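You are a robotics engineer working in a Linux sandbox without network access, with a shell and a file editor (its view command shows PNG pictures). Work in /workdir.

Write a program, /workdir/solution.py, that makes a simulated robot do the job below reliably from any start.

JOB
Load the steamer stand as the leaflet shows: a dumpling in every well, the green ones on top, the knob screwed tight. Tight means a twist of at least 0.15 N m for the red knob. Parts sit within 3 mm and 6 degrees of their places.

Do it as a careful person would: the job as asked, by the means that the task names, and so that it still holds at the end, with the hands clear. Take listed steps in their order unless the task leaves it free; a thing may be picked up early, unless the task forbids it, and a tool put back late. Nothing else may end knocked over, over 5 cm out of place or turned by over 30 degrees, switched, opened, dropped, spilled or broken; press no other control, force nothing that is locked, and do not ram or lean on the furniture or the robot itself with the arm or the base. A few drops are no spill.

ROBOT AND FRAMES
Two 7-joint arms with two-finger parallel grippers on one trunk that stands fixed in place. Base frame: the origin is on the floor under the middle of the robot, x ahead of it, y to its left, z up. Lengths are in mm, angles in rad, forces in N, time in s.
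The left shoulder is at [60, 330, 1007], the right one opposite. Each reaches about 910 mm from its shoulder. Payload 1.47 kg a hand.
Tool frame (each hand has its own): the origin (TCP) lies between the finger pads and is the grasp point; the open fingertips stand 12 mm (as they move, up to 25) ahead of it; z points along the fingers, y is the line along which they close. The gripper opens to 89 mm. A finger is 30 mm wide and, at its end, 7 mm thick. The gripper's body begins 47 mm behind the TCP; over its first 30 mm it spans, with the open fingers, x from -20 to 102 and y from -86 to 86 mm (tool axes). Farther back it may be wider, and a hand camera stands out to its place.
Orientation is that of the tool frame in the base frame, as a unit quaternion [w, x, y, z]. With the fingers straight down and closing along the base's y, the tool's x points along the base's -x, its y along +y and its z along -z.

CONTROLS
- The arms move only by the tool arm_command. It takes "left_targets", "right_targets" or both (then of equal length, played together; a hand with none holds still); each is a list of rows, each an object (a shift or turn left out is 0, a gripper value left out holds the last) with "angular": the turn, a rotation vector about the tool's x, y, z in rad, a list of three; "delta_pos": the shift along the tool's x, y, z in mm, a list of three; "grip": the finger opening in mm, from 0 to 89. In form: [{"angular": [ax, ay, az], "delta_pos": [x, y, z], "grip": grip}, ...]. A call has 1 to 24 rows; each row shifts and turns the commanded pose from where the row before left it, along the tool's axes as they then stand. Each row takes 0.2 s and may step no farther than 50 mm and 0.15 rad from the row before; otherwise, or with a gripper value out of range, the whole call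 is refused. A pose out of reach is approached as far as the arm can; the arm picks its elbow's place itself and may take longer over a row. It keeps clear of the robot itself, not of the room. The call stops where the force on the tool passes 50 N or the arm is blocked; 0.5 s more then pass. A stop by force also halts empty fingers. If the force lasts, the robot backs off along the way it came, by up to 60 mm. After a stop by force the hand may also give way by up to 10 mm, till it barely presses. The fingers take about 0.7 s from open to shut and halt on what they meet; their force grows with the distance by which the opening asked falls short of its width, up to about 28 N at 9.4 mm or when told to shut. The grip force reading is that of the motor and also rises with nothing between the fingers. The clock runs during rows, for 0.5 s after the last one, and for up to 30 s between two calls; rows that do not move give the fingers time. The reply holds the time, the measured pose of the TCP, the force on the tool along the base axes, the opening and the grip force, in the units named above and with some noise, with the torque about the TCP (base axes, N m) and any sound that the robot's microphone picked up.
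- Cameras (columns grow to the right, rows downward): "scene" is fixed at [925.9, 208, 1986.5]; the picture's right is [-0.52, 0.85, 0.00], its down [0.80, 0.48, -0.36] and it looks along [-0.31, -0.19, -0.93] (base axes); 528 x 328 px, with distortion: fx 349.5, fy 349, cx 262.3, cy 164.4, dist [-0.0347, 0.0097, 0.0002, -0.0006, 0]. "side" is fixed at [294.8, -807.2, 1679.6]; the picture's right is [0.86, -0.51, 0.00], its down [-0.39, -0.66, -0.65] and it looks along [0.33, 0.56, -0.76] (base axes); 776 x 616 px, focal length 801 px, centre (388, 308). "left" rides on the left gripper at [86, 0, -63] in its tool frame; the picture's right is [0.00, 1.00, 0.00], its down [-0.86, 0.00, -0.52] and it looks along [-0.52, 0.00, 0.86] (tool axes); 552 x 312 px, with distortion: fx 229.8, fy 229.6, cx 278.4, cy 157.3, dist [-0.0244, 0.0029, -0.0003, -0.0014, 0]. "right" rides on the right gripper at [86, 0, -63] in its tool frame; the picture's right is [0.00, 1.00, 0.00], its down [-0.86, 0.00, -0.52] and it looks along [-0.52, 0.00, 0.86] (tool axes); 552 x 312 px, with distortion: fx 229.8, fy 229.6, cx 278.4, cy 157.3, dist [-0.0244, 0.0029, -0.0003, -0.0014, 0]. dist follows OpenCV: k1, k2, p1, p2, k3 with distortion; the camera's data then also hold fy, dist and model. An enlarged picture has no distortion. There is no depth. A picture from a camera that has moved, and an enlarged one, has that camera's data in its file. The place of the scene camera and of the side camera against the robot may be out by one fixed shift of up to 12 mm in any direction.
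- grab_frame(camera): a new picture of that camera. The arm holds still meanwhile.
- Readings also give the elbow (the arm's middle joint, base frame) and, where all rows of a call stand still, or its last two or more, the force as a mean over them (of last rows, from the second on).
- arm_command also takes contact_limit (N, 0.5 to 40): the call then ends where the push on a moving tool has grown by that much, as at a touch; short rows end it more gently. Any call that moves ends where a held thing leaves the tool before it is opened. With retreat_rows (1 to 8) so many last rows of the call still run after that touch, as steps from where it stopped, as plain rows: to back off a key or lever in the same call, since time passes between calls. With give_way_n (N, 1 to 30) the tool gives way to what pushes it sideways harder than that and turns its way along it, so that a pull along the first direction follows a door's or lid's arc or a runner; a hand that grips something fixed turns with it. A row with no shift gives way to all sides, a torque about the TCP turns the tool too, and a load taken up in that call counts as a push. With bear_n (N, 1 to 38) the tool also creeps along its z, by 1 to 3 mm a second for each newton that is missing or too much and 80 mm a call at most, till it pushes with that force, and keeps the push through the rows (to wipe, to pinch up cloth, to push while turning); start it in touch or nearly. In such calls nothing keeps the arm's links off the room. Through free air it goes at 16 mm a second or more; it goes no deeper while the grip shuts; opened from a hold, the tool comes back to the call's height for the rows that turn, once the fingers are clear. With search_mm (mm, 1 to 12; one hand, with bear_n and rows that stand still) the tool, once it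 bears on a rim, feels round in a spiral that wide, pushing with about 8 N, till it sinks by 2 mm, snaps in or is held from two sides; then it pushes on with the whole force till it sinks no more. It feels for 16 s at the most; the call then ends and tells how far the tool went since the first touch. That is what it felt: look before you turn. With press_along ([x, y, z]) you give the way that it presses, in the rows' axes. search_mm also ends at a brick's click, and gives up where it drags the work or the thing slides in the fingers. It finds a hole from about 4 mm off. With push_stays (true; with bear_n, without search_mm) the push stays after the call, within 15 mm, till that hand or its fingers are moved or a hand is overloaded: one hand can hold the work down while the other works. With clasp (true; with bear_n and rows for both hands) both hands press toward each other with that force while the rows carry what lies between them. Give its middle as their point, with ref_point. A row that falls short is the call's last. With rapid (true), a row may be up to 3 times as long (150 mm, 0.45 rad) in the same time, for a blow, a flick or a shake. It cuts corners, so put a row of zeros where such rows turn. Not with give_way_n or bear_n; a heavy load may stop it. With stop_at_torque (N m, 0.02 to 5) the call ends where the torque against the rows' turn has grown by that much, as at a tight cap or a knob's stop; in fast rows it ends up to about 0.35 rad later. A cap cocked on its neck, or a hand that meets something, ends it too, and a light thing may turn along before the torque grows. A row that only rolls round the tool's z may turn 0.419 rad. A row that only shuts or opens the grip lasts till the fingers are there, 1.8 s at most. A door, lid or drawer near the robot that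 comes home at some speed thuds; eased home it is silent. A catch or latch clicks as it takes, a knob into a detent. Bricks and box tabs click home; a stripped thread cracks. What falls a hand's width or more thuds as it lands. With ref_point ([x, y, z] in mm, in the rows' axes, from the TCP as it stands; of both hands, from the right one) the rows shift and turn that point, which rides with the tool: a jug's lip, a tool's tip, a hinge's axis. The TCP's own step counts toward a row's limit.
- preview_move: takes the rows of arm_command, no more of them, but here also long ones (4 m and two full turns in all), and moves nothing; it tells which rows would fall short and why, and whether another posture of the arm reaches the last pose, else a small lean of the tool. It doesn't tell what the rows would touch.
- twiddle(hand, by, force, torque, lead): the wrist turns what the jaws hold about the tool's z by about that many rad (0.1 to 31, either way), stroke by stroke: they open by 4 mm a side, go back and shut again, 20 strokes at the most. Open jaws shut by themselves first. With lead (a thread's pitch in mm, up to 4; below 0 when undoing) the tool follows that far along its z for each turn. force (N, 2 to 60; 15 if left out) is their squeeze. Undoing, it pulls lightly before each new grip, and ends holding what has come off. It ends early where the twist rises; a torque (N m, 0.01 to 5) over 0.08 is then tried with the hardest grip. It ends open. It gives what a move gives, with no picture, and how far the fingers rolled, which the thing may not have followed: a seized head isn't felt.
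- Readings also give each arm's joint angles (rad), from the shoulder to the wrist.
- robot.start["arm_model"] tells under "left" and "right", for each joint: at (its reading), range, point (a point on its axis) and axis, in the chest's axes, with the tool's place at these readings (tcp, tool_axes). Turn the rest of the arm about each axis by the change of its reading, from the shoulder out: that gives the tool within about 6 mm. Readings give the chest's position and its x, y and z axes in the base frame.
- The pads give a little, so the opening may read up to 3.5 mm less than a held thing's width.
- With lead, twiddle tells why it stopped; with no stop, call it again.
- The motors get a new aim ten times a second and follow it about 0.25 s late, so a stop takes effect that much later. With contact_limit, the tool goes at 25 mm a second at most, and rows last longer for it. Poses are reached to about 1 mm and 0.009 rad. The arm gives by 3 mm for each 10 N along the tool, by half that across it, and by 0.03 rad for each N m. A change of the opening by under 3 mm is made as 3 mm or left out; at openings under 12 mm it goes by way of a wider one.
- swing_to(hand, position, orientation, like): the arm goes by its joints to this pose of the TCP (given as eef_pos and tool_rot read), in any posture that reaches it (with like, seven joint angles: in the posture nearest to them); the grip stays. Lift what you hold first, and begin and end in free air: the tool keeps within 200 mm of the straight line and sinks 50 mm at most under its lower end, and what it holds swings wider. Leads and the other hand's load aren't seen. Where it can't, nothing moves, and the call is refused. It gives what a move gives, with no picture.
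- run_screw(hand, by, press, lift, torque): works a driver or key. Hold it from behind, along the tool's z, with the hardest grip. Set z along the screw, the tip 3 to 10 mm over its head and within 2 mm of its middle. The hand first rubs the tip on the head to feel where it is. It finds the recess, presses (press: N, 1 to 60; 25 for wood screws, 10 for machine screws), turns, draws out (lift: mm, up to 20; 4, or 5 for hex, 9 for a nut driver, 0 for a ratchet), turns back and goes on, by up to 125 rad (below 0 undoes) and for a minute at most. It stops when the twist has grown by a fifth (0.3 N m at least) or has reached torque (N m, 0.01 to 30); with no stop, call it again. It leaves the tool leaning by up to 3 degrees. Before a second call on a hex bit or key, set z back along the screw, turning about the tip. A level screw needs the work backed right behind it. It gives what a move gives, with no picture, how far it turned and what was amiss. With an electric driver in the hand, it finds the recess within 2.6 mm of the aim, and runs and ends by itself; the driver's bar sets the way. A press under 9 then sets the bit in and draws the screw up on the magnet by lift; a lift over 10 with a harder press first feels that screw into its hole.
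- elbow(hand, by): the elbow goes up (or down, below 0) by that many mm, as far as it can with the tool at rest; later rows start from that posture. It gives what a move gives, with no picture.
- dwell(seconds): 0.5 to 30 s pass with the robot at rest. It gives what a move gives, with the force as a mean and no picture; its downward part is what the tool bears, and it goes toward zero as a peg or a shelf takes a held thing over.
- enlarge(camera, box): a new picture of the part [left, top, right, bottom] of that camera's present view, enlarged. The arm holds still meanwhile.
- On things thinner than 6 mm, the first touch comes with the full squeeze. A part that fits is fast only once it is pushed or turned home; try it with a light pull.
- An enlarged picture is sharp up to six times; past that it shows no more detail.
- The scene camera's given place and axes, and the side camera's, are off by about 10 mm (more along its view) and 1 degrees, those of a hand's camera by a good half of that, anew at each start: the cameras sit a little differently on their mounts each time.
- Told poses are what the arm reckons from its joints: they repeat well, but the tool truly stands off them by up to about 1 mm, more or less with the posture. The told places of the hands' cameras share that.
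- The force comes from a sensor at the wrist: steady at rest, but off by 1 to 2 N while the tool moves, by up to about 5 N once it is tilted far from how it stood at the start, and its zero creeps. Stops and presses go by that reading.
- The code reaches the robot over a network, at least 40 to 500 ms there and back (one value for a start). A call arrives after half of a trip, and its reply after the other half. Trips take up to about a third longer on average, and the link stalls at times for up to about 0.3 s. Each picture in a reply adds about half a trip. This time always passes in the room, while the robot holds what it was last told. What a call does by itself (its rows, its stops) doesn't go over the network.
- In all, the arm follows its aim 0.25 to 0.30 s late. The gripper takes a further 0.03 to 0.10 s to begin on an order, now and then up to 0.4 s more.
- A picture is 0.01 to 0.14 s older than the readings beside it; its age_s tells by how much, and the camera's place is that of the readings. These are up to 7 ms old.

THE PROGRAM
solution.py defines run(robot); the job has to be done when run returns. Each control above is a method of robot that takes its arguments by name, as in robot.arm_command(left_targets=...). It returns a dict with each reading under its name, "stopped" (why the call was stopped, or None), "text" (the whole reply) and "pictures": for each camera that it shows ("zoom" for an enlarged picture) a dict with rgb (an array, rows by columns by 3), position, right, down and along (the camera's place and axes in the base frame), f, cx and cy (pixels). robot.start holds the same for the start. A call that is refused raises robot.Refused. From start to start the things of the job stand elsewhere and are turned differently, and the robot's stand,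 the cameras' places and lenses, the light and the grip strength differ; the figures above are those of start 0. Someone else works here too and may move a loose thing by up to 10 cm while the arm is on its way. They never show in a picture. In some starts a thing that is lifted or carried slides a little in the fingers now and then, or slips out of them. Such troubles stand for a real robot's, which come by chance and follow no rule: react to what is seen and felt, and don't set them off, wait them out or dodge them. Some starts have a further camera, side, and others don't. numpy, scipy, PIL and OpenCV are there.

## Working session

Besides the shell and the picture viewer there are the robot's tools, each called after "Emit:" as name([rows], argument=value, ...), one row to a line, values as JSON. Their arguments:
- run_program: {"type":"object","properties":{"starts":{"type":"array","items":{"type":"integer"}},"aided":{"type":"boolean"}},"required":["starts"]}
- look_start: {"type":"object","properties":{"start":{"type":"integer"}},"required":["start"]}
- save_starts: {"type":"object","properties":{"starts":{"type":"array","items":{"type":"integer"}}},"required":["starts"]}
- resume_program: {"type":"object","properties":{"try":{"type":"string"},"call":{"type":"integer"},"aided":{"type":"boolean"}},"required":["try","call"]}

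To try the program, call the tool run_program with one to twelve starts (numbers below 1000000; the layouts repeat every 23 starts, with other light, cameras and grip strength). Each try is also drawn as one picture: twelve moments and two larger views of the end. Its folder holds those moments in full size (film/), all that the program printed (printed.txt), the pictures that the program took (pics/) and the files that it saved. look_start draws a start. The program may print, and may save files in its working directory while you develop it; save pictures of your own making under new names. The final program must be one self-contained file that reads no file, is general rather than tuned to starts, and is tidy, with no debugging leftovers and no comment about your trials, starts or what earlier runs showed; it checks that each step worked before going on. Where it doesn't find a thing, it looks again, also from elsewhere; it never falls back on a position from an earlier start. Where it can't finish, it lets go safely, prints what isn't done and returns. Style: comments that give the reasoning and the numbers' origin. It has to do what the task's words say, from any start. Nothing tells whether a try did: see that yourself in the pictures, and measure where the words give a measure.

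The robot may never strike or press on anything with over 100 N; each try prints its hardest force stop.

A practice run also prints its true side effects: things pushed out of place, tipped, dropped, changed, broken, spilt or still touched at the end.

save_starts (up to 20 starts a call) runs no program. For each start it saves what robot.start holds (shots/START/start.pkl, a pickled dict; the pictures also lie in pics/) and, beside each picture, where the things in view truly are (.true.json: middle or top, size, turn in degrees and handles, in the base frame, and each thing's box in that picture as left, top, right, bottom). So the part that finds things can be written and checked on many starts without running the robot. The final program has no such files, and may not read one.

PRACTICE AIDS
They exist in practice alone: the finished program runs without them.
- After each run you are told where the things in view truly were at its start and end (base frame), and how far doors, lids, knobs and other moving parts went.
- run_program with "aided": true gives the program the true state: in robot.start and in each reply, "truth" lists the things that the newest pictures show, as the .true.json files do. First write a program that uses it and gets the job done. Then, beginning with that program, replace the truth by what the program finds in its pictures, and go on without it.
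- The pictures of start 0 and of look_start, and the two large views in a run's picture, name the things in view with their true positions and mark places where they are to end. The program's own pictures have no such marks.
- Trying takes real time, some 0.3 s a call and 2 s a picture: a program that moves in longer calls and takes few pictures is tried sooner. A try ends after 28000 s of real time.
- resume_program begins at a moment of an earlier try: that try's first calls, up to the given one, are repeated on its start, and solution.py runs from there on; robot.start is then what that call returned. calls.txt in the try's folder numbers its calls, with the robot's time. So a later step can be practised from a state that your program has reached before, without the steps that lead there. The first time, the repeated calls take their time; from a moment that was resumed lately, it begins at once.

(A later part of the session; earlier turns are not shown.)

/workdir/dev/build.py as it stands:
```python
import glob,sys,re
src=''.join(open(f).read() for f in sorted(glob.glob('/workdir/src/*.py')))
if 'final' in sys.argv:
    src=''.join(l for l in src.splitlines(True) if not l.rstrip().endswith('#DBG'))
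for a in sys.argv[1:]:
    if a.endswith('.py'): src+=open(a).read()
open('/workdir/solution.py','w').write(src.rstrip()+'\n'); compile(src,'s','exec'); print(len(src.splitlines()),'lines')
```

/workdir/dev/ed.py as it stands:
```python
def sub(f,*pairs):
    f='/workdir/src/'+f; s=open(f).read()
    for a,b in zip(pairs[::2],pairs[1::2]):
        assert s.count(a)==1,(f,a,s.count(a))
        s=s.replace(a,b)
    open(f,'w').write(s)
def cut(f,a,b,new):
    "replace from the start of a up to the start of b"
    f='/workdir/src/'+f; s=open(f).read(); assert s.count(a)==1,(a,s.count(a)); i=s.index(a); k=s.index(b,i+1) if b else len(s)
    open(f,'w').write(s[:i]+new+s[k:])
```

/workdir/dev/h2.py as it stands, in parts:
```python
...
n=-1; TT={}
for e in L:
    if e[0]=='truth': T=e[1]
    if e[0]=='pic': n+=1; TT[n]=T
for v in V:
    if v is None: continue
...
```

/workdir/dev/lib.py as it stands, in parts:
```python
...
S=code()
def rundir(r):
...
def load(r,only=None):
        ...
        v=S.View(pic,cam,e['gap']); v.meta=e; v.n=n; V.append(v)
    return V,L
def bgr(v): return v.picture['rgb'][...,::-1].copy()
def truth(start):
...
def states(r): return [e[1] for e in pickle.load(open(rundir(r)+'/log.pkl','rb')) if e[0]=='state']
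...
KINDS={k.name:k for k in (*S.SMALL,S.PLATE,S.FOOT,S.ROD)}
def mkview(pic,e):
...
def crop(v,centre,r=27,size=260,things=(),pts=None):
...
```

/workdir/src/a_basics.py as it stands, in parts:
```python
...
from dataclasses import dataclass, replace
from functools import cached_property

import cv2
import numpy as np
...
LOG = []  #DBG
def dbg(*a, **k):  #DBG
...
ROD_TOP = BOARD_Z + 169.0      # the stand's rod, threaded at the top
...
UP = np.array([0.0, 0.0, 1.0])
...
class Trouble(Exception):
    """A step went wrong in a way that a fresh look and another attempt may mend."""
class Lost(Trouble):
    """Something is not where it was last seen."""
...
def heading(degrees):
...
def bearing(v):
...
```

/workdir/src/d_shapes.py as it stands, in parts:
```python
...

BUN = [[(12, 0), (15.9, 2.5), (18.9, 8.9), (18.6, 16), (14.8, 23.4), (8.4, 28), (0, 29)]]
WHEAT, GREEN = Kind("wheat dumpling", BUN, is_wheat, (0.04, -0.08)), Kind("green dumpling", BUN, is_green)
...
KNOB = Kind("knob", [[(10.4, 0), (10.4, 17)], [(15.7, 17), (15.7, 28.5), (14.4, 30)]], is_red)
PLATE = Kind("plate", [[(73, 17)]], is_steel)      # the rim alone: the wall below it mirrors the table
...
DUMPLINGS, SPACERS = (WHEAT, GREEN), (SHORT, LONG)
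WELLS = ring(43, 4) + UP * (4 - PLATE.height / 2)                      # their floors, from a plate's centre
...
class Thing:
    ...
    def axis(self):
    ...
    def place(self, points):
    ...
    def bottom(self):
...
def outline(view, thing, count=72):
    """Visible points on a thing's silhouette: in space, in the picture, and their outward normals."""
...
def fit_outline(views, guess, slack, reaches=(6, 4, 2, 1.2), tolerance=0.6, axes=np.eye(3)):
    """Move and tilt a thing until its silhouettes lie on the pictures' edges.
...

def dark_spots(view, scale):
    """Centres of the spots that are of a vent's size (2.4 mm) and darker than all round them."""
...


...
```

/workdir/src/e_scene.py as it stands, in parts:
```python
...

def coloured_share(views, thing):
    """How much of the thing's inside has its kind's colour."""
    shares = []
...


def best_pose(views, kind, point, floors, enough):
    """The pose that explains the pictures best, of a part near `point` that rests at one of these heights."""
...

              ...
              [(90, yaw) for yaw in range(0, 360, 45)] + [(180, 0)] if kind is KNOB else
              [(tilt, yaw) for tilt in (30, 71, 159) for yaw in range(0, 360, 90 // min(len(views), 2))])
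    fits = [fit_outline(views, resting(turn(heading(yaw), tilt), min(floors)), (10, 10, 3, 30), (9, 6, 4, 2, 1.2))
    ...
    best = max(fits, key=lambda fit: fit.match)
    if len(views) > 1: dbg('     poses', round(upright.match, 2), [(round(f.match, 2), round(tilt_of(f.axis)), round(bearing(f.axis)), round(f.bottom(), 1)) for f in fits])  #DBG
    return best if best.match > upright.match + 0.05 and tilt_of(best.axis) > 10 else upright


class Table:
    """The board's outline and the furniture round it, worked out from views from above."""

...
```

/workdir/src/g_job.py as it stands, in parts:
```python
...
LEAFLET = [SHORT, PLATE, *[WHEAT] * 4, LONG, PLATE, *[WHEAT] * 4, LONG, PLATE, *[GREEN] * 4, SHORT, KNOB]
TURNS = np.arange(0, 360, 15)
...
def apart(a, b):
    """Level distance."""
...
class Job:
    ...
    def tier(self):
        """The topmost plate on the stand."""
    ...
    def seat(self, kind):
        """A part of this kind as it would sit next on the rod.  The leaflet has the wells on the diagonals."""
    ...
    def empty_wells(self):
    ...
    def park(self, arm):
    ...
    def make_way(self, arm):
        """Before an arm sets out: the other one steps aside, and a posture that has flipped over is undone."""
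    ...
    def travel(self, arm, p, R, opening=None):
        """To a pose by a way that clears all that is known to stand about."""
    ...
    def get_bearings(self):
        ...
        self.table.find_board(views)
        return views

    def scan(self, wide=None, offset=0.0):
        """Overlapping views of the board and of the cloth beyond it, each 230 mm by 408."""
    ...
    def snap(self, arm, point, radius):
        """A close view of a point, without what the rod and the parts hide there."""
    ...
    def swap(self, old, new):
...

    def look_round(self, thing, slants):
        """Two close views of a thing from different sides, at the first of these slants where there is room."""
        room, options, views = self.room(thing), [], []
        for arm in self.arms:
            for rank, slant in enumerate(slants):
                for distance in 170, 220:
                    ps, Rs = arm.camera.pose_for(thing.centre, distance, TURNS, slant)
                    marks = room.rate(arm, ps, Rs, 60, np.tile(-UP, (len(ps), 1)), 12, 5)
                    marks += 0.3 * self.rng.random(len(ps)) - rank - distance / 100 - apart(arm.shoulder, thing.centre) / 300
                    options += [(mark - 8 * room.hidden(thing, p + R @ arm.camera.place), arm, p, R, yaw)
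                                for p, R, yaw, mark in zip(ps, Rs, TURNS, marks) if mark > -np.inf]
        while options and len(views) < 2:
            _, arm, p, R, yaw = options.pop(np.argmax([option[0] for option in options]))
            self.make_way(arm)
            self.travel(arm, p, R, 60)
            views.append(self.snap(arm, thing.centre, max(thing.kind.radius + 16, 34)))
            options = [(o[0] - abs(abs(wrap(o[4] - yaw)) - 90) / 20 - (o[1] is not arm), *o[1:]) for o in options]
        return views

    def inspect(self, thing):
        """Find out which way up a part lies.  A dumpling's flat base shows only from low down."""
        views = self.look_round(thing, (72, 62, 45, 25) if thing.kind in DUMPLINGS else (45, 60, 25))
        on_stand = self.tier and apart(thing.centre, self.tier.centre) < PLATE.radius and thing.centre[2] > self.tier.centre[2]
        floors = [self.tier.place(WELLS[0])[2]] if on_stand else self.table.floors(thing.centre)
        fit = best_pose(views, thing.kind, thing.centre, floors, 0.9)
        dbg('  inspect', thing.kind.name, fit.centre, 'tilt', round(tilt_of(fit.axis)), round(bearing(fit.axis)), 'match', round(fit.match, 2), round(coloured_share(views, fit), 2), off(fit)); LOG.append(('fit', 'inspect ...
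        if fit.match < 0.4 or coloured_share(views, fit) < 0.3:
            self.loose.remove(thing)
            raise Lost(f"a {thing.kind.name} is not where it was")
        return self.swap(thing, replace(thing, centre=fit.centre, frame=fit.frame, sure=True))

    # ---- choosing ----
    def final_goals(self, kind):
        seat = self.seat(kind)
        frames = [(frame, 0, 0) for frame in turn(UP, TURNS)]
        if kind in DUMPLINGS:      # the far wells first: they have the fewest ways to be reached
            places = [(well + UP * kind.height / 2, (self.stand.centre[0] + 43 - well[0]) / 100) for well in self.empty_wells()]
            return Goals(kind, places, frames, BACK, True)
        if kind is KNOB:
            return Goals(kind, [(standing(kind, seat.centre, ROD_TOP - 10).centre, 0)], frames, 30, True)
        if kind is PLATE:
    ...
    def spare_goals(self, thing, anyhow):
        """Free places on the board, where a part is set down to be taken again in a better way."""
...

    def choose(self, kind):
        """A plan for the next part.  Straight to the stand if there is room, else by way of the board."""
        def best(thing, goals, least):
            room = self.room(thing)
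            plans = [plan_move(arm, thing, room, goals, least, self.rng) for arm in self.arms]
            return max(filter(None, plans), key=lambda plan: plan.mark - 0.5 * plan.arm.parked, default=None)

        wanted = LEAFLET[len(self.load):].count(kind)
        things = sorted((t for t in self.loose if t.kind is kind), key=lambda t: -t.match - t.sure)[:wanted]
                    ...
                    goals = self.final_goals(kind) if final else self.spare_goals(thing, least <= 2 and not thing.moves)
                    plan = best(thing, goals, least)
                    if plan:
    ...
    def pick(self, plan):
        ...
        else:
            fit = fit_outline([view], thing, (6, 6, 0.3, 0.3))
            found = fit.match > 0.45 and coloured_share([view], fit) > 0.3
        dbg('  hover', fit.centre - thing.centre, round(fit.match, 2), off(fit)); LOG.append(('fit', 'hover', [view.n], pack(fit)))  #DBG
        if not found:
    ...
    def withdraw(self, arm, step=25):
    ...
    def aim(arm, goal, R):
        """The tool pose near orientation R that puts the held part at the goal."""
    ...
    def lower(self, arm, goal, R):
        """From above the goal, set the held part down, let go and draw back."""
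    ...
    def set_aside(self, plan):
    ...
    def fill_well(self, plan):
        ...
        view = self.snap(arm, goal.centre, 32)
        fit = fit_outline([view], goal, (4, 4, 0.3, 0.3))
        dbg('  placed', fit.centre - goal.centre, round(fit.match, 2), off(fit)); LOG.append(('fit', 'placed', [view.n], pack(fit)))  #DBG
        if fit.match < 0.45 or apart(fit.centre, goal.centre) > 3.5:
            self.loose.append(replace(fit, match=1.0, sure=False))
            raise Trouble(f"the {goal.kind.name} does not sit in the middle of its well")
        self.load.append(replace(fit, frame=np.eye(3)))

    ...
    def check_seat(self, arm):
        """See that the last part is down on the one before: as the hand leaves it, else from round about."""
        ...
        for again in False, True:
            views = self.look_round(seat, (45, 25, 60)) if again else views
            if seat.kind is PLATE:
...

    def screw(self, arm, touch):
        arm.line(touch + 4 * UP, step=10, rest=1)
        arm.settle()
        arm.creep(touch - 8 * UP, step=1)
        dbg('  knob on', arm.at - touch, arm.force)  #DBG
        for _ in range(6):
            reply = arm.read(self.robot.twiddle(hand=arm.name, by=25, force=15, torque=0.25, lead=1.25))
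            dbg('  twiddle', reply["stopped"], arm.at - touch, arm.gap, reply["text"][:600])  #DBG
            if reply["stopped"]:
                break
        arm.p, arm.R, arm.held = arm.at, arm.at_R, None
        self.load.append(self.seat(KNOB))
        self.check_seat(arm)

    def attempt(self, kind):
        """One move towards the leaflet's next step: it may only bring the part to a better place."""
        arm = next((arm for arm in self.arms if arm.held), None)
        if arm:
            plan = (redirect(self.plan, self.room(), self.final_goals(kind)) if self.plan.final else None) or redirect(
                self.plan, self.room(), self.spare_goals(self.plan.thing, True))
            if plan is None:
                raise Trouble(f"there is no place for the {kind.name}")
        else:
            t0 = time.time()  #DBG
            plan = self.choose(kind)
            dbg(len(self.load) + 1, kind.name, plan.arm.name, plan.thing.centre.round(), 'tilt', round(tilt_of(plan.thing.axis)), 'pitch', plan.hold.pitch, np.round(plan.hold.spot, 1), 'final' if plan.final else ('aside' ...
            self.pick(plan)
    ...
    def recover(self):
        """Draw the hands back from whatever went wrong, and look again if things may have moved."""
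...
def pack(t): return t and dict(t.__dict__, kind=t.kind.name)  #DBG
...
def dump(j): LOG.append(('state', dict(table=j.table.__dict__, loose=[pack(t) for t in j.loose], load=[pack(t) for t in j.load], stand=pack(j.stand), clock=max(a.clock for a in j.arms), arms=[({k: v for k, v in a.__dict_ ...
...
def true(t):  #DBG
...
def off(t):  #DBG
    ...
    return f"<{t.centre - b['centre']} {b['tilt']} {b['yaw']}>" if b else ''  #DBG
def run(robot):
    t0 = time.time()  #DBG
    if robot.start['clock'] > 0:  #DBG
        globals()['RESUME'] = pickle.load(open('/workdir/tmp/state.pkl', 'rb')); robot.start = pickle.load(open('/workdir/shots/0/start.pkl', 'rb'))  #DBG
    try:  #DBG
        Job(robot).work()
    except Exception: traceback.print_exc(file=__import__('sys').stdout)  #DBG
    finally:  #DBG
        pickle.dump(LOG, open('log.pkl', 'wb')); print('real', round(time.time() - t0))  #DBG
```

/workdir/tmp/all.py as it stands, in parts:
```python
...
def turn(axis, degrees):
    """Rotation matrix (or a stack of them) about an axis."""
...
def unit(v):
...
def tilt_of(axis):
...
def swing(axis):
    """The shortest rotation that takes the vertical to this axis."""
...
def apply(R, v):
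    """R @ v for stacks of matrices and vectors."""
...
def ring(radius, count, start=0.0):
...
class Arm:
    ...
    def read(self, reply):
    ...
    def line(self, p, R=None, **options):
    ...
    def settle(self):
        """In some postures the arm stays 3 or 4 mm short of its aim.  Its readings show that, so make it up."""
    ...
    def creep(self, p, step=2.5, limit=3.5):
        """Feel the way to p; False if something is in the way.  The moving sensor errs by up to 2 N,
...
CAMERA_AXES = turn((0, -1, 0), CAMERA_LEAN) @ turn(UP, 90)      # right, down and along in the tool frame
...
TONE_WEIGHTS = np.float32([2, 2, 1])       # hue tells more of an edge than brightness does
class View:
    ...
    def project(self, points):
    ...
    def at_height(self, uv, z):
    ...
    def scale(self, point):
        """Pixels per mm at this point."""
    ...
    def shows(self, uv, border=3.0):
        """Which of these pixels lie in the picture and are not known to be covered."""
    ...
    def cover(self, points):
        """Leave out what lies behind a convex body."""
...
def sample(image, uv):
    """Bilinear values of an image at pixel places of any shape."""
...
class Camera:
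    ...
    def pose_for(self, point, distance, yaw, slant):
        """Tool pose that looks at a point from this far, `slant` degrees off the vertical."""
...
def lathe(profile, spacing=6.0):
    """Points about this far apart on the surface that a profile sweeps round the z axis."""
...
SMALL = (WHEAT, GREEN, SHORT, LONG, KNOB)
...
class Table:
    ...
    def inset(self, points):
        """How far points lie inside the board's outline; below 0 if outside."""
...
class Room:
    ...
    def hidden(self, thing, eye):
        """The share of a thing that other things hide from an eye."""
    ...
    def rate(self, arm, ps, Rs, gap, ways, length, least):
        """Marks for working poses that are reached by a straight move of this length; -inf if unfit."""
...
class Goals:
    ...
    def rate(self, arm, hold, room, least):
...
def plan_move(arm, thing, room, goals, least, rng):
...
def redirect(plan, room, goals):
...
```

```bash
cd /workdir && cat > tmp/e.py <<'EOF'
import sys; sys.path.insert(0,'dev')
from ed import *
sub('d_shapes.py','BUN = [[(12, 0), (15.9, 2.5), (18.9, 8.9), (18.6, 16), (14.8, 23.4), (8.4, 28), (0, 29)]]','BUN = [[(14, 0), (17.4, 4.7), (18.8, 10.6), (17.7, 17), (14.4, 22.6), (7.9, 27), (0, 29)]]',
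'''def dark_spots(view''','''def best_loop(scores):
    """One column in each row of a table that closes on itself, so that scores are high and jumps small."""
    jumps, total, steps = np.arange(-6, 7), 0 * scores[0], []
    for row in np.vstack([scores] * 3):       # three laps, so that the middle one joins up
        options = np.array([np.roll(total, jump) - 0.012 * jump ** 2 for jump in jumps])
        steps.append(jumps[options.argmax(0)])
        total = options.max(0) + row
    path = [total.argmax()]
    for step in steps[:0:-1]:
        path.append((path[-1] - step[path[-1]]) % len(total))
    return np.array(path[::-1][len(scores):2 * len(scores)])


def tangent_planes(view, centre):
    """Trace a dumpling within 5 mm of `centre`.  Returns the normals of planes that touch it and pass
    through the camera, and how far they lie from `centre`."""
    sight, radii = unit(centre - view.C), np.arange(10, 25, 0.1)
    rays = ring(1, 120) @ swing(sight).T
    points = centre + radii[:, None] * rays[:, None]
    tone = np.mean([sample(view.tone, view.project(points + aside * np.cross(sight, rays)[:, None]))
                    for aside in np.linspace(-0.4, 0.4, 5)], 0)
    step = np.linalg.norm((np.roll(tone, 2, 1) - np.roll(tone, -2, 1)) * TONE_WEIGHTS, axis=-1)
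    shown = view.shows(view.project(points))
    strength = step / (step + 0.1) * shown * (abs(radii - 17.5) < 7.2)
    # Its inside is smooth, so an edge counts less if another lies between it and the middle.
    inner = np.maximum.accumulate(strength * (radii > 12), 1)
    path = best_loop(strength - 0.5 * np.pad(inner, ((0, 0), (8, 0)))[:, :-8])
    seen = ndimage.minimum_filter1d(shown[np.arange(len(rays)), path], 5, mode="wrap")
    extent = (rays[seen] @ rays[seen].T * radii[path[seen]]).max(1, initial=0)
    normals = unit(rays[seen] - np.outer(extent / np.linalg.norm(centre - view.C), sight))
    return normals, normals @ (view.C - centre)


def weigh_axes(view, centre, axes):
    """How well a dumpling with each of these axes matches its silhouette (0..1), and where its centre then is."""
    normals, extents = tangent_planes(view, centre)
    if len(normals) < 40:
        return np.zeros(len(axes)), np.tile(centre, (len(axes), 1))
    rises = np.linspace(-1, 1, 801)
    support = (np.c_[np.sqrt(1 - rises ** 2), rises] @ (np.array(BUN[0]) - [0, WHEAT.height / 2]).T).max(1)
    excess, sight = extents - np.interp(axes @ normals.T, rises, support), unit(centre - view.C)
    fits = np.ones_like(excess)
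    for _ in range(4):      # the shift is free, as arm and camera err by more than the shapes differ
        firmness = np.einsum("ak,ki,kj->aij", fits ** 2, normals, normals) + 0.3 * np.outer(sight, sight)
        shifts = apply(np.linalg.inv(firmness), (fits ** 2 * excess) @ normals)
        fits = 1 / (1 + ((excess - shifts @ normals.T) / 0.4) ** 2)
    return fits.mean(1), centre + shifts


def fit_part(view, guess, slack):
    """A small part's place from one close view, its height and the way it lies being known."""
    fit = fit_outline([view], guess, (slack, slack, 0.3, 0.3))
    if guess.kind in DUMPLINGS:        # round shapes are traced more truly than they are fitted
        (match,), (centre,) = weigh_axes(view, fit.centre, fit.axis[None])
        fit = replace(fit, centre=view.at_height(view.project(centre), guess.centre[2]), match=match)
    return fit if coloured_share([view], fit) > 0.3 else replace(fit, match=0.0)


def coloured_share(views, thing):
    """How much of the thing's inside has its kind's colour."""
    shares = []
    for view in views:
        uv = outline(view, thing)[1]
        middle = view.project(thing.centre)
        uv = np.concatenate([middle + k * (uv - middle) for k in (0.6, 0.7, 0.8)])
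        smooth = sample(view.contrast, uv) < 0.08 + 0.08 / view.scale(thing.centre)
        shares.append(thing.kind.colour(*sample(view.tone, uv).T) & (smooth | (thing.kind is not WHEAT)))
    return np.concatenate(shares + [[False]]).mean()


def dark_spots(view''')
cut('e_scene.py','def coloured_share','def best_pose','')
EOF
python3 tmp/e.py; cat > dev/i6.py <<'EOF'
from lib import *
k=np.arange(0,360,10); AX=np.vstack([S.UP]+[S.turn(S.UP,k)@S.turn((0,1,0),t)@S.UP for t in(71,159)])
for r in sys.argv[2:]:
    L=pickle.load(open(rundir(r)+'/log.pkl','rb')); F=[e for e in L if e[0]=='fit' and e[1]==sys.argv[1] and 'dumpling' in e[3]['kind']]
    V,_=load(r,{i for e in F for i in e[2]}); print(r)
    for e in F:
        i=[j for j,x in enumerate(L) if x is e][0]; T=next((x[1] for x in L[i:i-5:-1] if x[0]=='truth'),[])
        t=S.Thing(KINDS[e[3]['kind']],e[3]['centre'],e[3]['frame']); v=V[e[2][0]]
        b=[b for b in T if 'dumpling' in b['name'] and np.linalg.norm(t.centre-b['centre'])<8]
        f=S.fit_part(v,t,4); m,_=S.weigh_axes(v,f.centre,AX)
        print(' ',t.kind.name[:5],'old',round(e[3]['match'],2),'new',round(f.match,2),(f.centre-t.centre)[:2].round(1),'err',b and ((t.centre-b[0]['centre'])[:2].round(1),(f.centre-b[0]['centre'])[:2].round(1)),'71:',m[1:37].max().round(2),'159:',m[37:].max().round(2),'slant',round(S.tilt_of(S.unit(v.C-t.centre))))
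EOF
python3 dev/i6.py placed 028_start17 028_start20 028_start22 | sed 's/array//g'; python3 dev/i6.py hover 028_start17 028_start20| sed 's/array//g'
```

```text
028_start17
  wheat old 0.96 new 0.65 [ 0.5 -0. ] err (([-0.3,  0.9]), ([0.2, 0.9])) 71: 0.64 159: 0.72 slant 25
  wheat old 0.9 new 0.28 [-2.9 -0.3] err (([-1.4,  0.9]), ([-4.3,  0.6])) 71: 0.61 159: 0.36 slant 26
  wheat old 0.7 new 0.16 [ 1.3 -1.8] err (([-1.2,  0.3]), ([ 0.2, -1.5])) 71: 0.45 159: 0.21 slant 26
  wheat old 0.83 new 0.86 [-0.4 -0.6] err (([-0.3,  0.1]), ([-0.7, -0.5])) 71: 0.82 159: 0.79 slant 41
  wheat old 0.88 new 0.92 [-0.3  0.3] err (([-1.2,  0.6]), ([-1.5,  0.9])) 71: 0.85 159: 0.82 slant 29
  wheat old 0.82 new 0.79 [-0.3 -0.4] err (([-0.4,  1.2]), ([-0.7,  0.8])) 71: 0.74 159: 0.78 slant 32
  wheat old 0.8 new 0.83 [-0.3  0.5] err (([-1.5,  0.6]), ([-1.8,  1.1])) 71: 0.78 159: 0.83 slant 32
  wheat old 0.82 new 0.94 [-0.4 -0.4] err (([-0.4,  1. ]), ([-0.8,  0.7])) 71: 0.84 159: 0.81 slant 29
  green old 0.63 new 0.79 [-1.7 -2.5] err [] 71: 0.78 159: 0.81 slant 32
  green old 0.62 new 0.91 [ 1.7 -3.1] err (([-1.5,  3.8]), ([0.2, 0.6])) 71: 0.8 159: 0.78 slant 32
  green old 0.86 new 0.92 [-0.  -0.3] err [] 71: 0.75 159: 0.85 slant 24
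  green old 0.68 new 0.82 [ 2.3 -1.6] err [] 71: 0.81 159: 0.87 slant 29
028_start20
  wheat old 0.93 new 0.76 [ 0.5 -0.4] err (([-0.2,  0.6]), ([0.3, 0.3])) 71: 0.66 159: 0.67 slant 23
  wheat old 0.93 new 0.55 [0.4 0.7] err (([ 0.3, -0.3]), ([0.7, 0.3])) 71: 0.66 159: 0.57 slant 23
  wheat old 0.93 new 0.6 [0.2 0.1] err (([0. , 0.5]), ([0.2, 0.6])) 71: 0.57 159: 0.74 slant 24
  wheat old 0.86 new 0.78 [-0.2  0. ] err (([ 0.9, -0.3]), ([ 0.7, -0.2])) 71: 0.69 159: 0.87 slant 25
  wheat old 0.9 new 0.85 [-0.2 -0.3] err (([-0.7,  0.9]), ([-0.9,  0.6])) 71: 0.78 159: 0.89 slant 28
  wheat old 0.8 new 0.8 [-0.3  0.2] err (([0.8, 0.2]), ([0.5, 0.3])) 71: 0.71 159: 0.79 slant 29
  wheat old 0.91 new 0.83 [-0.2 -0.4] err (([1. , 0.4]), ([ 0.8, -0. ])) 71: 0.85 159: 0.87 slant 32
  wheat old 0.86 new 0.81 [-0.6  0.4] err (([ 1.2, -0.9]), ([ 0.6, -0.4])) 71: 0.85 159: 0.85 slant 32
  green old 0.86 new 0.9 [ 0.1 -0. ] err (([-0.2,  1.1]), ([-0.2,  1. ])) 71: 0.65 159: 0.85 slant 21
  green old 0.71 new 0.93 [-1.5 -1.7] err [] 71: 0.83 159: 0.82 slant 32
  green old 0.61 new 0.79 [-1.8 -2. ] err [] 71: 0.75 159: 0.84 slant 27
  green old 0.9 new 0.77 [-0.4  0.5] err [] 71: 0.75 159: 0.83 slant 31
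028_start22
  wheat old 0.88 new 0.18 [-2.1  0.3] err (([-0.2, -0.2]), ([-2.2,  0.1])) 71: 0.33 159: 0.25 slant 23
  wheat old 0.93 new 0.51 [-0.1 -0.1] err (([ 0.3, -0.3]), ([ 0.2, -0.4])) 71: 0.48 159: 0.82 slant 22
  wheat old 0.95 new 0.37 [-0.7 -0.5] err (([-0. , -0.8]), ([-0.7, -1.3])) 71: 0.34 159: 0.54 slant 23
  wheat old 0.83 new 0.66 [0.1 0. ] err (([-0.7,  0.1]), ([-0.5,  0.1])) 71: 0.61 159: 0.71 slant 25
  wheat old 0.74 new 0.82 [-0.3  0.1] err (([ 0.9, -1. ]), ([ 0.6, -0.9])) 71: 0.73 159: 0.81 slant 27
  wheat old 0.76 new 0.81 [-0.2 -0.5] err (([0.2, 0.3]), ([-0.1, -0.2])) 71: 0.78 159: 0.84 slant 29
  wheat old 0.82 new 0.76 [-0.2  0.4] err (([ 0.6, -1.3]), ([ 0.4, -0.9])) 71: 0.7 159: 0.79 slant 29
  wheat old 0.79 new 0.88 [-0.2 -0. ] err (([ 0.4, -0.8]), ([ 0.2, -0.8])) 71: 0.78 159: 0.85 slant 27
  green old 0.7 new 0.89 [-1.1 -1.5] err [] 71: 0.79 159: 0.86 slant 29
  green old 0.81 new 0.85 [ 1.2 -0.7] err [] 71: 0.78 159: 0.8 slant 26
  green old 0.86 new 0.79 [-0.2 -0.3] err [] 71: 0.72 159: 0.79 slant 19
  green old 0.7 new 0.87 [-1.1  1.2] err (([ 1.6, -1.7]), ([ 0.5, -0.5])) 71: 0.76 159: 0.81 slant 26
028_start17
  wheat old 0.75 new 0.84 [ 0.1 -0.2] err (([-0.5,  1. ]), ([-0.4,  0.8])) 71: 0.84 159: 0.89 slant 25
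  wheat old 0.78 new 0.82 [0.  0.3] err (([-0.6,  0.3]), ([-0.6,  0.6])) 71: 0.83 159: 0.9 slant 25
  wheat old 0.85 new 0.81 [-0.1 -0. ] err (([-0.5,  0.6]), ([-0.6,  0.6])) 71: 0.66 159: 0.83 slant 25
  wheat old 0.9 new 0.88 [ 0.  -0.7] err (([ 0.6, -0.5]), ([ 0.6, -1.2])) 71: 0.84 159: 0.85 slant 41
  wheat old 0.84 new 0.92 [-0.3  0.3] err (([-0.7,  1.4]), ([-0.9,  1.6])) 71: 0.86 159: 0.85 slant 29
  wheat old 0.84 new 0.87 [-0.6 -0.3] err (([-0.4,  1. ]), ([-1. ,  0.7])) 71: 0.83 159: 0.87 slant 32
  wheat old 0.67 new 0.87 [-0.1  0.7] err (([-0.7,  0.4]), ([-0.8,  1.1])) 71: 0.82 159: 0.83 slant 32
  wheat old 0.82 new 0.94 [-0.5 -0.1] err (([-0.2,  1. ]), ([-0.6,  0.9])) 71: 0.87 159: 0.82 slant 29
  green old 0.75 new 0.79 [-0.5 -0.3] err [] 71: 0.8 159: 0.76 slant 32
  green old 0.86 new 0.92 [ 0.2 -0.6] err (([-0.8,  1.4]), ([-0.6,  0.8])) 71: 0.87 159: 0.77 slant 32
  green old 0.87 new 0.95 [0.1 0.2] err [] 71: 0.74 159: 0.81 slant 24
  green old 0.83 new 0.88 [-0.2 -0.5] err [] 71: 0.85 159: 0.83 slant 29
028_start20
  wheat old 0.95 new 0.89 [0.1 0.1] err (([0.1, 0.2]), ([0.2, 0.2])) 71: 0.69 159: 0.88 slant 23
  wheat old 0.76 new 0.84 [-0.1  0. ] err (([-0.2,  0.8]), ([-0.3,  0.8])) 71: 0.66 159: 0.93 slant 23
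  wheat old 0.81 new 0.81 [ 0. -0.] err (([0.1, 0.6]), ([0.1, 0.6])) 71: 0.63 159: 0.91 slant 24
  wheat old 0.84 new 0.81 [ 0.3 -0.2] err (([0.2, 0.1]), ([ 0.5, -0.1])) 71: 0.77 159: 0.86 slant 25
  wheat old 0.95 new 0.85 [-0.4 -0. ] err (([-0.1,  0.3]), ([-0.5,  0.3])) 71: 0.77 159: 0.92 slant 27
  wheat old 0.76 new 0.81 [-0.3  0.5] err (([ 0.9, -1.5]), ([ 0.6, -1. ])) 71: 0.69 159: 0.83 slant 28
  wheat old 0.89 new 0.82 [-0.6 -0.3] err (([ 0.9, -0.3]), ([ 0.3, -0.6])) 71: 0.85 159: 0.83 slant 32
  wheat old 0.87 new 0.82 [-0.1  0.8] err (([ 0.3, -1.6]), ([ 0.1, -0.8])) 71: 0.88 159: 0.87 slant 32
  green old 0.97 new 0.87 [-0.1 -0. ] err (([-0. ,  0.4]), ([-0.1,  0.4])) 71: 0.7 159: 0.85 slant 21
  green old 0.87 new 0.9 [-0.6 -0.1] err [] 71: 0.83 159: 0.81 slant 32
  green old 0.86 new 0.81 [-0.2 -0.3] err [] 71: 0.79 159: 0.81 slant 28
  green old 0.85 new 0.88 [-0.  -0.4] err [] 71: 0.73 159: 0.76 slant 10
  green old 0.83 new 0.73 [0.9 0. ] err [] 71: 0.7 159: 0.92 slant 20
  green old 0.93 new 0.87 [-0.1  0.4] err [] 71: 0.85 159: 0.85 slant 31
```

```bash
cd /workdir && cat > dev/i7.py <<'EOF'
from lib import *
ims=[];lab=[]
for r in ['028_start17','028_start20','028_start22']:
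    L=pickle.load(open(rundir(r)+'/log.pkl','rb')); F=[e for e in L if e[0]=='fit' and e[1]=='placed'][:4]; st=states(r)[5]['stand']['centre']
    V,_=load(r,{i for e in F for i in e[2]})
    for e in F:
        t=S.Thing(KINDS[e[3]['kind']],e[3]['centre'],e[3]['frame']); v=V[e[2][0]]; point=t.centre
        rod = S.lathe([(5.5, 769), (5.5, 939)]) + st * [1, 1, 0]; depth = (rod - v.C) @ S.unit(point - v.C)
        v.cover(rod[(depth > 10) & (depth < np.linalg.norm(point - v.C) - 12)])
        f=S.fit_part(v,t,4); n,h=S.tangent_planes(v,f.centre)
        v.picture['rgb'][v.covered>0]//=2
        ims.append(crop(v,t.centre,pts=[(v.project(f.centre+n*h[:,None]),(0,255,255))])); lab.append(f"{f.match:.2f} {(f.centre-t.centre)[:2].round(1)}")
montage(ims,'tmp/m1.png',6,1,lab)
EOF
python3 dev/i7.py
```

```text
(no output)
```

View /workdir/tmp/m1.png

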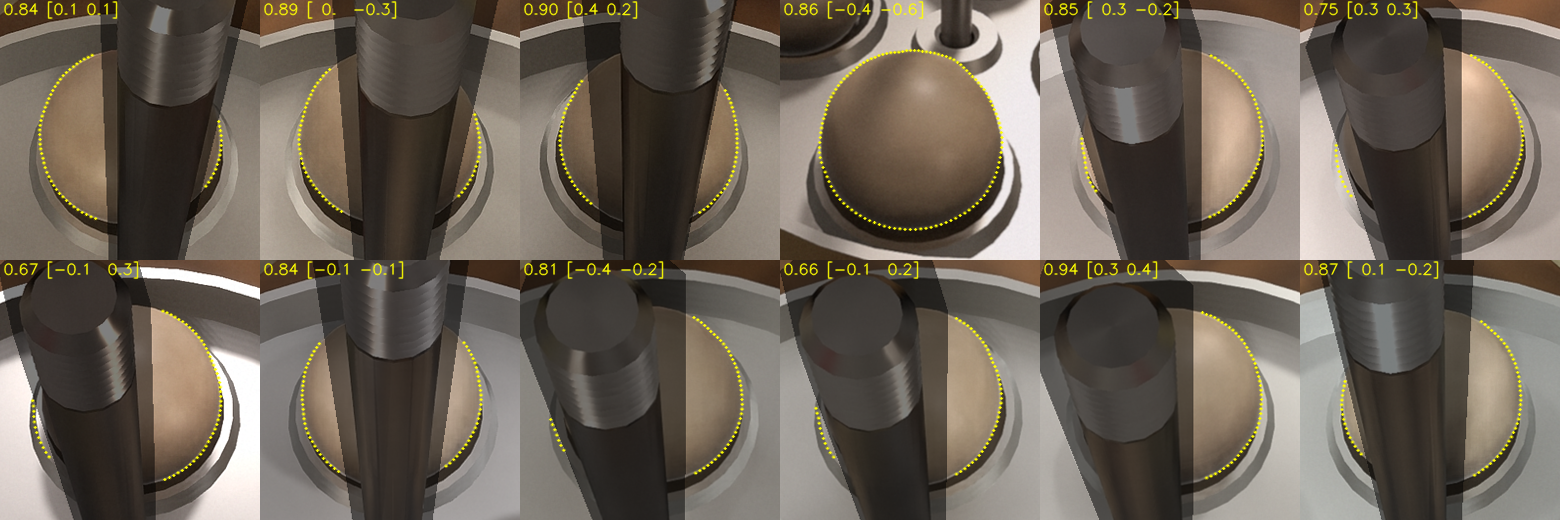

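```bash
cd /workdir && cat > tmp/e.py <<'EOF'
import sys; sys.path.insert(0,'dev')
from ed import *
sub('a_basics.py','from functools import cached_property\n','from functools import cached_property\nfrom itertools import islice\n')
sub('d_shapes.py','''        smooth = sample(view.contrast, uv) <''','''        uv = uv[view.shows(uv)]
        smooth = sample(view.contrast, uv) <''')
sub('e_scene.py','''class Table:
''','''def dumpling_pose(views, guess, floors):
    """A dumpling's pose from its silhouettes, and by how much that matches better than any quite other one."""
    rises = np.linspace(1, -1, 3000)       # axes 4 degrees apart on a golden spiral, the first upright
    axes = heading(137.508 * np.arange(len(rises))) * np.sqrt(1 - rises ** 2)[:, None] + np.outer(rises, UP)
    sightings = []
    for view in views:
        sight = unit(guess.centre - view.C)
        near = fit_outline([view], guess, (10, 10, 0.5, 0.1), (12, 8, 4), axes=swing(sight))
        near.centre = weigh_axes(view, near.centre, guess.axis[None])[1][0]
        matches, centres = weigh_axes(view, near.centre, axes)
        if matches.max() > 0.6 and coloured_share([view], near) > 0.25:
            sightings.append((matches, centres, np.eye(3) - np.outer(sight, sight)))
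    if not sightings:
        return replace(guess, match=0.0), 0.0
    matches = np.mean([matches for matches, _, _ in sightings], 0)
    # Other things being equal, it lies on one of the three sides that bear it on level ground.
    marks = matches + 0.05 * np.exp(-np.square((tilt_of(axes)[:, None] - [0, 71, 159]) / 8)).max(1)
    best = 0 if marks[0] > marks.max() - 0.03 or tilt_of(axes[marks.argmax()]) < 12 else marks.argmax()
    centre = np.linalg.solve(sum(across for _, _, across in sightings) + 0.02 * np.eye(3),
                             sum(across @ centres[best] for _, centres, across in sightings) + 0.02 * guess.centre)
    fit = replace(guess, centre=centre, frame=swing(axes[best]), match=matches[best])
    lift = min((floor - fit.bottom() for floor in floors), key=abs)
    fit.centre = centre + UP * lift * (abs(lift) < 3.5)
    return fit, (marks[best] - marks[axes @ axes[best] < 0.8].max()) * (len(sightings) > 1)


class Table:
''','''    if len(views) > 1: dbg('     poses', round(upright.match, 2), [(round(f.match, 2), round(tilt_of(f.axis)), round(bearing(f.axis)), round(f.bottom(), 1)) for f in fits])  #DBG
''','''    if len(views) > 1: dbg('     poses', round(upright.match, 2), [(round(float(f.match), 2), round(tilt_of(f.axis)), round(bearing(f.axis)), round(float(f.bottom()), 1)) for f in fits])  #DBG
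''','for yaw in range(0, 360, 90 // min(len(views), 2))])','for yaw in range(0, 360, 90)])')
cut('g_job.py','    def look_round','    # ---- choosing','''    def look_round(self, thing, slants):
        """Close views of a thing from ever other sides, at the first of these slants where there is room."""
        room, options = self.room(thing), []
        for arm in self.arms:
            for rank, slant in enumerate(slants):
                for distance in 170, 220:
                    ps, Rs = arm.camera.pose_for(thing.centre, distance, TURNS, slant)
                    marks = room.rate(arm, ps, Rs, 60, np.tile(-UP, (len(ps), 1)), 12, 5)
                    marks += 0.3 * self.rng.random(len(ps)) - rank - distance / 100 - apart(arm.shoulder, thing.centre) / 300
                    options += [(mark - 8 * room.hidden(thing, p + R @ arm.camera.place), arm, p, R)
                                for p, R, mark in zip(ps, Rs, marks) if mark > -np.inf]
        while options:
            _, arm, p, R = options.pop(np.argmax([option[0] for option in options]))
            self.make_way(arm)
            self.travel(arm, p, R, 60)
            yield self.snap(arm, thing.centre, max(thing.kind.radius + 18, 34))
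            sight = R @ CAMERA_AXES[:, 2]
            options = [(mark - 5 * (sight @ Q @ CAMERA_AXES[:, 2]) ** 2 - (other is not arm), other, q, Q)
                       for mark, other, q, Q in options]

    def on_tier(self, thing):
        return self.tier is not None and apart(thing.centre, self.tier.centre) < PLATE.radius and thing.centre[2] > self.tier.centre[2]

    def inspect(self, thing):
        """Find out which way up a part lies."""
        floors = [self.tier.place(WELLS[0])[2]] if self.on_tier(thing) else self.table.floors(thing.centre)
        if thing.kind in DUMPLINGS:      # its flat base shows only from low down
            views, fit = [], replace(thing, match=0.0)
            for view in islice(self.look_round(thing, (72, 62, 45, 25)), 4):
                views.append(view)
                fit, lead = dumpling_pose(views, thing, floors)
                dbg('     lead', round(lead, 2), round(tilt_of(fit.axis)), round(bearing(fit.axis)), round(fit.match, 2))  #DBG
                if lead > 0.08:
                    break
        else:
            views = list(islice(self.look_round(thing, (45, 60, 25)), 2))
            fit = best_pose(views, thing.kind, thing.centre, floors, 0.9)
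        dbg('  inspect', thing.kind.name, fit.centre, 'tilt', round(tilt_of(fit.axis)), round(bearing(fit.axis)), 'match', round(fit.match, 2), round(coloured_share(views, fit), 2), off(fit)); LOG.append(('fit', 'inspect', [v.n for v in views], pack(fit), pack(thing), floors, true(fit)))  #DBG
        if fit.match < 0.4 or coloured_share(views, fit) < 0.25:
            self.loose.remove(thing)
            raise Lost(f"a {thing.kind.name} is not where it was")
        return self.swap(thing, replace(thing, centre=fit.centre, frame=fit.frame, sure=True))

    def adopt(self, kind):
        """Whether a dumpling that was left or dropped on the top plate proves to sit in a well, as it should."""
        for thing in [t for t in self.loose if t.kind is kind and kind in DUMPLINGS and self.on_tier(t)]:
            thing = thing if thing.sure else self.inspect(thing)
            # The collar leaves it 2 mm of play; one that rides on the collar is at least 5 mm off.
            if tilt_of(thing.axis) < 10 and min(apart(well, thing.centre) for well in self.empty_wells()) < 3.5:
                self.loose.remove(thing)
                self.load.append(thing)
                return True
        return False

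''')
sub('g_job.py','''            fit = fit_outline([view], thing, (6, 6, 0.3, 0.3))
            found = fit.match > 0.45 and coloured_share([view], fit) > 0.3
''','''            fit = fit_part(view, thing, 6)
            found = fit.match > 0.4
''','''        fit = fit_outline([view], goal, (4, 4, 0.3, 0.3))
''','''        fit = fit_part(view, goal, 4)
''','''        if fit.match < 0.45 or apart(fit.centre, goal.centre) > 3.5:
            self.loose.append(replace(fit, match=1.0, sure=False))
            raise Trouble(f"the {goal.kind.name} does not sit in the middle of its well")
''','''        if fit.match < 0.5 or apart(fit.centre, goal.centre) > 2.8:
            self.loose.append(replace(goal, match=1.0))
            raise Trouble(f"the {goal.kind.name} may not sit in the middle of its well")
''','views = self.look_round(seat, (45, 25, 60)) if again else views','views = list(islice(self.look_round(seat, (45, 25, 60)), 2)) if again else views',
'''        else:
            t0 = time.time()  #DBG
''','''        elif self.adopt(kind):
            return
        else:
            t0 = time.time()  #DBG
''')
cut('g_job.py','    def screw','    def attempt','''    def screw(self, arm, touch):
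        """Set the knob on the thread, and turn it till the wrist feels the twist that is asked for."""
        arm.line(touch + 4 * UP, step=10, rest=1)
        arm.settle()
        arm.creep(touch - 8 * UP, step=1)
        dbg('  knob on', arm.at - touch, arm.force)  #DBG
        home = touch - UP * (ROD_TOP - self.seat(KNOB).bottom())
        arm.held = None
        for _ in range(6):
            reply = arm.read(self.robot.twiddle(hand=arm.name, by=25, force=15, torque=0.25, lead=1.25))
            dbg('  twiddle', reply["stopped"], arm.at - touch, arm.gap, [l for l in reply["text"].split('\\n') if not l.startswith(('left_', 'right_', 'chest'))])  #DBG
            arm.p, arm.R = arm.at, arm.at_R
            if reply["stopped"]:
                break
            arm.line(home + 3 * UP, step=5, rest=1)        # the open hand keeps up with the sinking knob
            arm.settle()
        self.load.append(self.seat(KNOB))
        self.check_seat(arm)

''')
sub('g_job.py',"        return view\n\n    def swap","        LOG.append(('cover', view.n, cv2.imencode('.png', view.covered.astype(np.uint8))[1]))  #DBG\n        return view\n\n    def swap")
EOF
python3 tmp/e.py; python3 - <<'EOF'
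s=open('/workdir/dev/lib.py').read()
s=s.replace("    return V,L\n","    for e in L:\n        if e[0]=='cover' and e[1]<len(V) and V[e[1]] is not None: V[e[1]].covered=cv2.imdecode(e[2],0).astype(np.float32)\n    return V,L\n",1)
open('/workdir/dev/lib.py','w').write(s)
EOF
cat > dev/i8.py <<'EOF'
from lib import *
D=pickle.load(open('tmp/insp.pkl','rb'))
for i,d in enumerate(D):
    pr=d['prior'] or d['fit']; t=S.Thing(KINDS[pr['kind']],pr['centre'],pr['frame'])
    f,lead=S.dumpling_pose([mkview(*p) for p in d['views']],t,d['floors'] or [769])
    print(i,d['true'] and d['true']['tilt'],round(S.tilt_of(f.axis)),round(S.bearing(f.axis)),round(f.match,2),'lead',round(lead,2),d['true'] and (f.centre-d['true']['centre']).round(1))
EOF
time python3 dev/i8.py
```

```text
0 None 0 0 0.88 lead 0.08 None
1 None 164 -144 0.87 lead 0.05 None
2 None 0 0 0.88 lead 0.1 None
3 1 0 0 0.89 lead 0.31 [-0.3 -0.   0.5]
4 0 0 0 0.84 lead 0.14 [-0.1  0.5  0.5]
5 0 0 0 0.89 lead 0.26 [-0.4  0.1  0.5]
6 1 0 0 0.81 lead 0.19 [-0.2  0.7  0.5]
7 0 0 0 0.78 lead 0.23 [-0.2 -0.1  0.5]
8 0 0 0 0.9 lead 0.28 [-0.8  1.2  0.5]
9 1 0 0 0.8 lead 0.22 [-0.8  0.2  0.5]
10 1 0 0 0.79 lead 0.21 [0.3 0.4 0. ]
11 0 0 0 0.89 lead 0.18 [-0.6  0.7  0.5]
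12 0 0 0 0.88 lead 0.3 [-0.3 -0.3  0.5]
13 1 0 0 0.74 lead 0.1 [0.7 0.1 0. ]
14 71 72 36 0.84 lead 0.14 [1.1 0.8 1.5]
15 71 70 33 0.87 lead 0.16 [0.9 0.5 1.6]
16 71 70 33 0.87 lead 0.16 [0.9 0.3 1.6]
17 71 73 23 0.85 lead 0.01 [ 1.4 -0.1  1.5]
18 71 70 33 0.88 lead 0.15 [0.9 0.4 1.6]
19 71 72 36 0.82 lead 0.08 [1.  0.6 1.5]
20 71 70 33 0.88 lead 0.17 [1.  0.4 1.6]
21 71 71 28 0.87 lead 0.15 [1.2 1.2 1.5]
22 71 72 36 0.88 lead 0.14 [1.4 1.4 1.5]
23 71 70 33 0.83 lead 0.21 [1.5 1.4 1.6]
24 0 0 0 0.88 lead 0.3 [-0.4  1.4  0.5]
25 0 0 0 0.9 lead 0.26 [-0.6  0.4  0.5]
26 None 0 0 0.88 lead 0.3 None
27 None 35 -90 0.75 lead 0.13 None
28 None 0 0 0.85 lead 0.24 None
29 None 0 0 0.85 lead 0.27 None
30 0 0 0 0.75 lead 0.21 [-0.4 -1.1  0.5]
31 None 0 0 0.88 lead 0.29 None
32 0 0 0 0.9 lead 0.0 [-2.4  0.2  0.5]
real	0m15.647s
user	0m17.445s
sys	0m0.610s
```

```bash
cd /workdir && cat > tmp/e.py <<'EOF'
import sys; sys.path.insert(0,'dev')
from ed import *
sub('g_job.py','''    def choose(self, kind):
        """A plan for the next part.  Straight to the stand if there is room, else by way of the board."""
        def best(thing, goals, least):
            room = self.room(thing)
            plans = [plan_move(arm, thing, room, goals, least, self.rng) for arm in self.arms]
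            return max(filter(None, plans), key=lambda plan: plan.mark - 0.5 * plan.arm.parked, default=None)

''','''    def best_plan(self, thing, goals, least):
        room = self.room(thing)
        plans = [plan_move(arm, thing, room, goals, least, self.rng) for arm in self.arms]
        return max(filter(None, plans), key=lambda plan: plan.mark - 0.5 * plan.arm.parked, default=None)

    def choose(self, kind):
        """A plan for the next part.  Straight to the stand if there is room, else by way of the board."""
''','plan = best(thing, goals, least)','plan = self.best_plan(thing, goals, least)',
'''        for arm in self.arms:
            self.park(arm)


def pack''','''
    def put_down(self, arm):
        """Get rid of a part that is still in hand: on a free place, or else where it was taken from."""
        self.withdraw(arm)
        if arm.held:
            plan = redirect(self.plan, self.room(), self.spare_goals(self.plan.thing, True))
            goal, R = (plan.goal, plan.R) if plan else (self.plan.thing, self.plan.pick[1])
            self.travel(arm, self.aim(arm, goal, R)[0] + 50 * UP, R)
            self.lower(arm, goal, R)

    def wind_up(self):
        """Leave with empty hands, well away from the work."""
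        for arm in sorted(self.arms, key=lambda arm: arm.parked) if self.stand else []:
            for step in self.put_down, self.park:
                try:
                    step(arm)
                except (Trouble, self.robot.Refused) as trouble:
                    print(f"While clearing the {arm.name} hand away: {trouble}.")


def pack''')
cut('g_job.py','def run(robot):',None,'''def run(robot):
    if robot.start['clock'] > 0:  #DBG
        globals()['RESUME'] = pickle.load(open('/workdir/tmp/state.pkl', 'rb')); robot.start = pickle.load(open('/workdir/shots/0/start.pkl', 'rb'))  #DBG
    job = Job(robot)
    try:
        job.work()
        print("The stand is loaded and its knob is tight.")
    except Failure as failure:
        print(f"Not finished: {failure}.  Still to go on: {', '.join(kind.name for kind in LEAFLET[len(job.load):])}.")
    finally:
        job.wind_up()
def run(robot, inner=run):  #DBG
    t0 = time.time()  #DBG
    try: inner(robot)  #DBG
    except Exception: traceback.print_exc(file=__import__('sys').stdout)  #DBG
    pickle.dump(LOG, open('log.pkl', 'wb')); print('real', round(time.time() - t0))  #DBG
''')
EOF
python3 tmp/e.py; cat > dev/t3.py <<'EOF'
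def work(self):
    self.recover(); dump(self)
    todo=lambda:[t for t in self.loose if t.kind is not PLATE and (not t.sure or tilt_of(t.axis)>10 or self.table.inset(t.centre)<-5) and t.misses<3 and t.moves<4]
    for n in range(14):
        try:
            self.recover(); dump(self)
            for a in self.arms:
                if a.held: self.put_down(a)
            T=sorted(todo(),key=lambda t:(-t.moves,-self.table.inset(t.centre)))
            if not T: break
            t=T[0]
            if not t.sure: t=self.inspect(t)
            if t not in todo(): continue
            t0=time.time()
            for least in 4,2,.5,-1.5:
                plan=self.best_plan(t,self.spare_goals(t,least<=2 and not t.moves),least)
                if plan: break
            if not plan: dbg('NO PLAN',t.kind.name,t.centre); print('NO PLAN',t.kind.name,t.centre); t.misses=9; continue
            dbg(n,t.kind.name,plan.arm.name,t.centre.round(),'tilt',round(tilt_of(t.axis)),'pitch',plan.hold.pitch,np.round(plan.hold.spot,1),plan.goal.centre.round(),round(tilt_of(plan.goal.axis)),'least',least,'mark',round(plan.mark,1),'clock',plan.arm.clock,'plan',round(time.time()-t0,1))
            self.pick(plan); self.set_aside(plan)
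        except (Trouble,self.robot.Refused) as e:
            print(n,e); dbg('!!!',e); self.stale|=isinstance(e,Lost)
    print('left:',[(t.kind.name,t.centre.round(),round(tilt_of(t.axis))) for t in self.loose if tilt_of(t.axis)>10 or not t.sure], [sum(t.kind is k for t in self.loose) for k in SMALL])
Job.work=work
EOF
python3 dev/build.py dev/t3.py
```

```text
1940 lines
```

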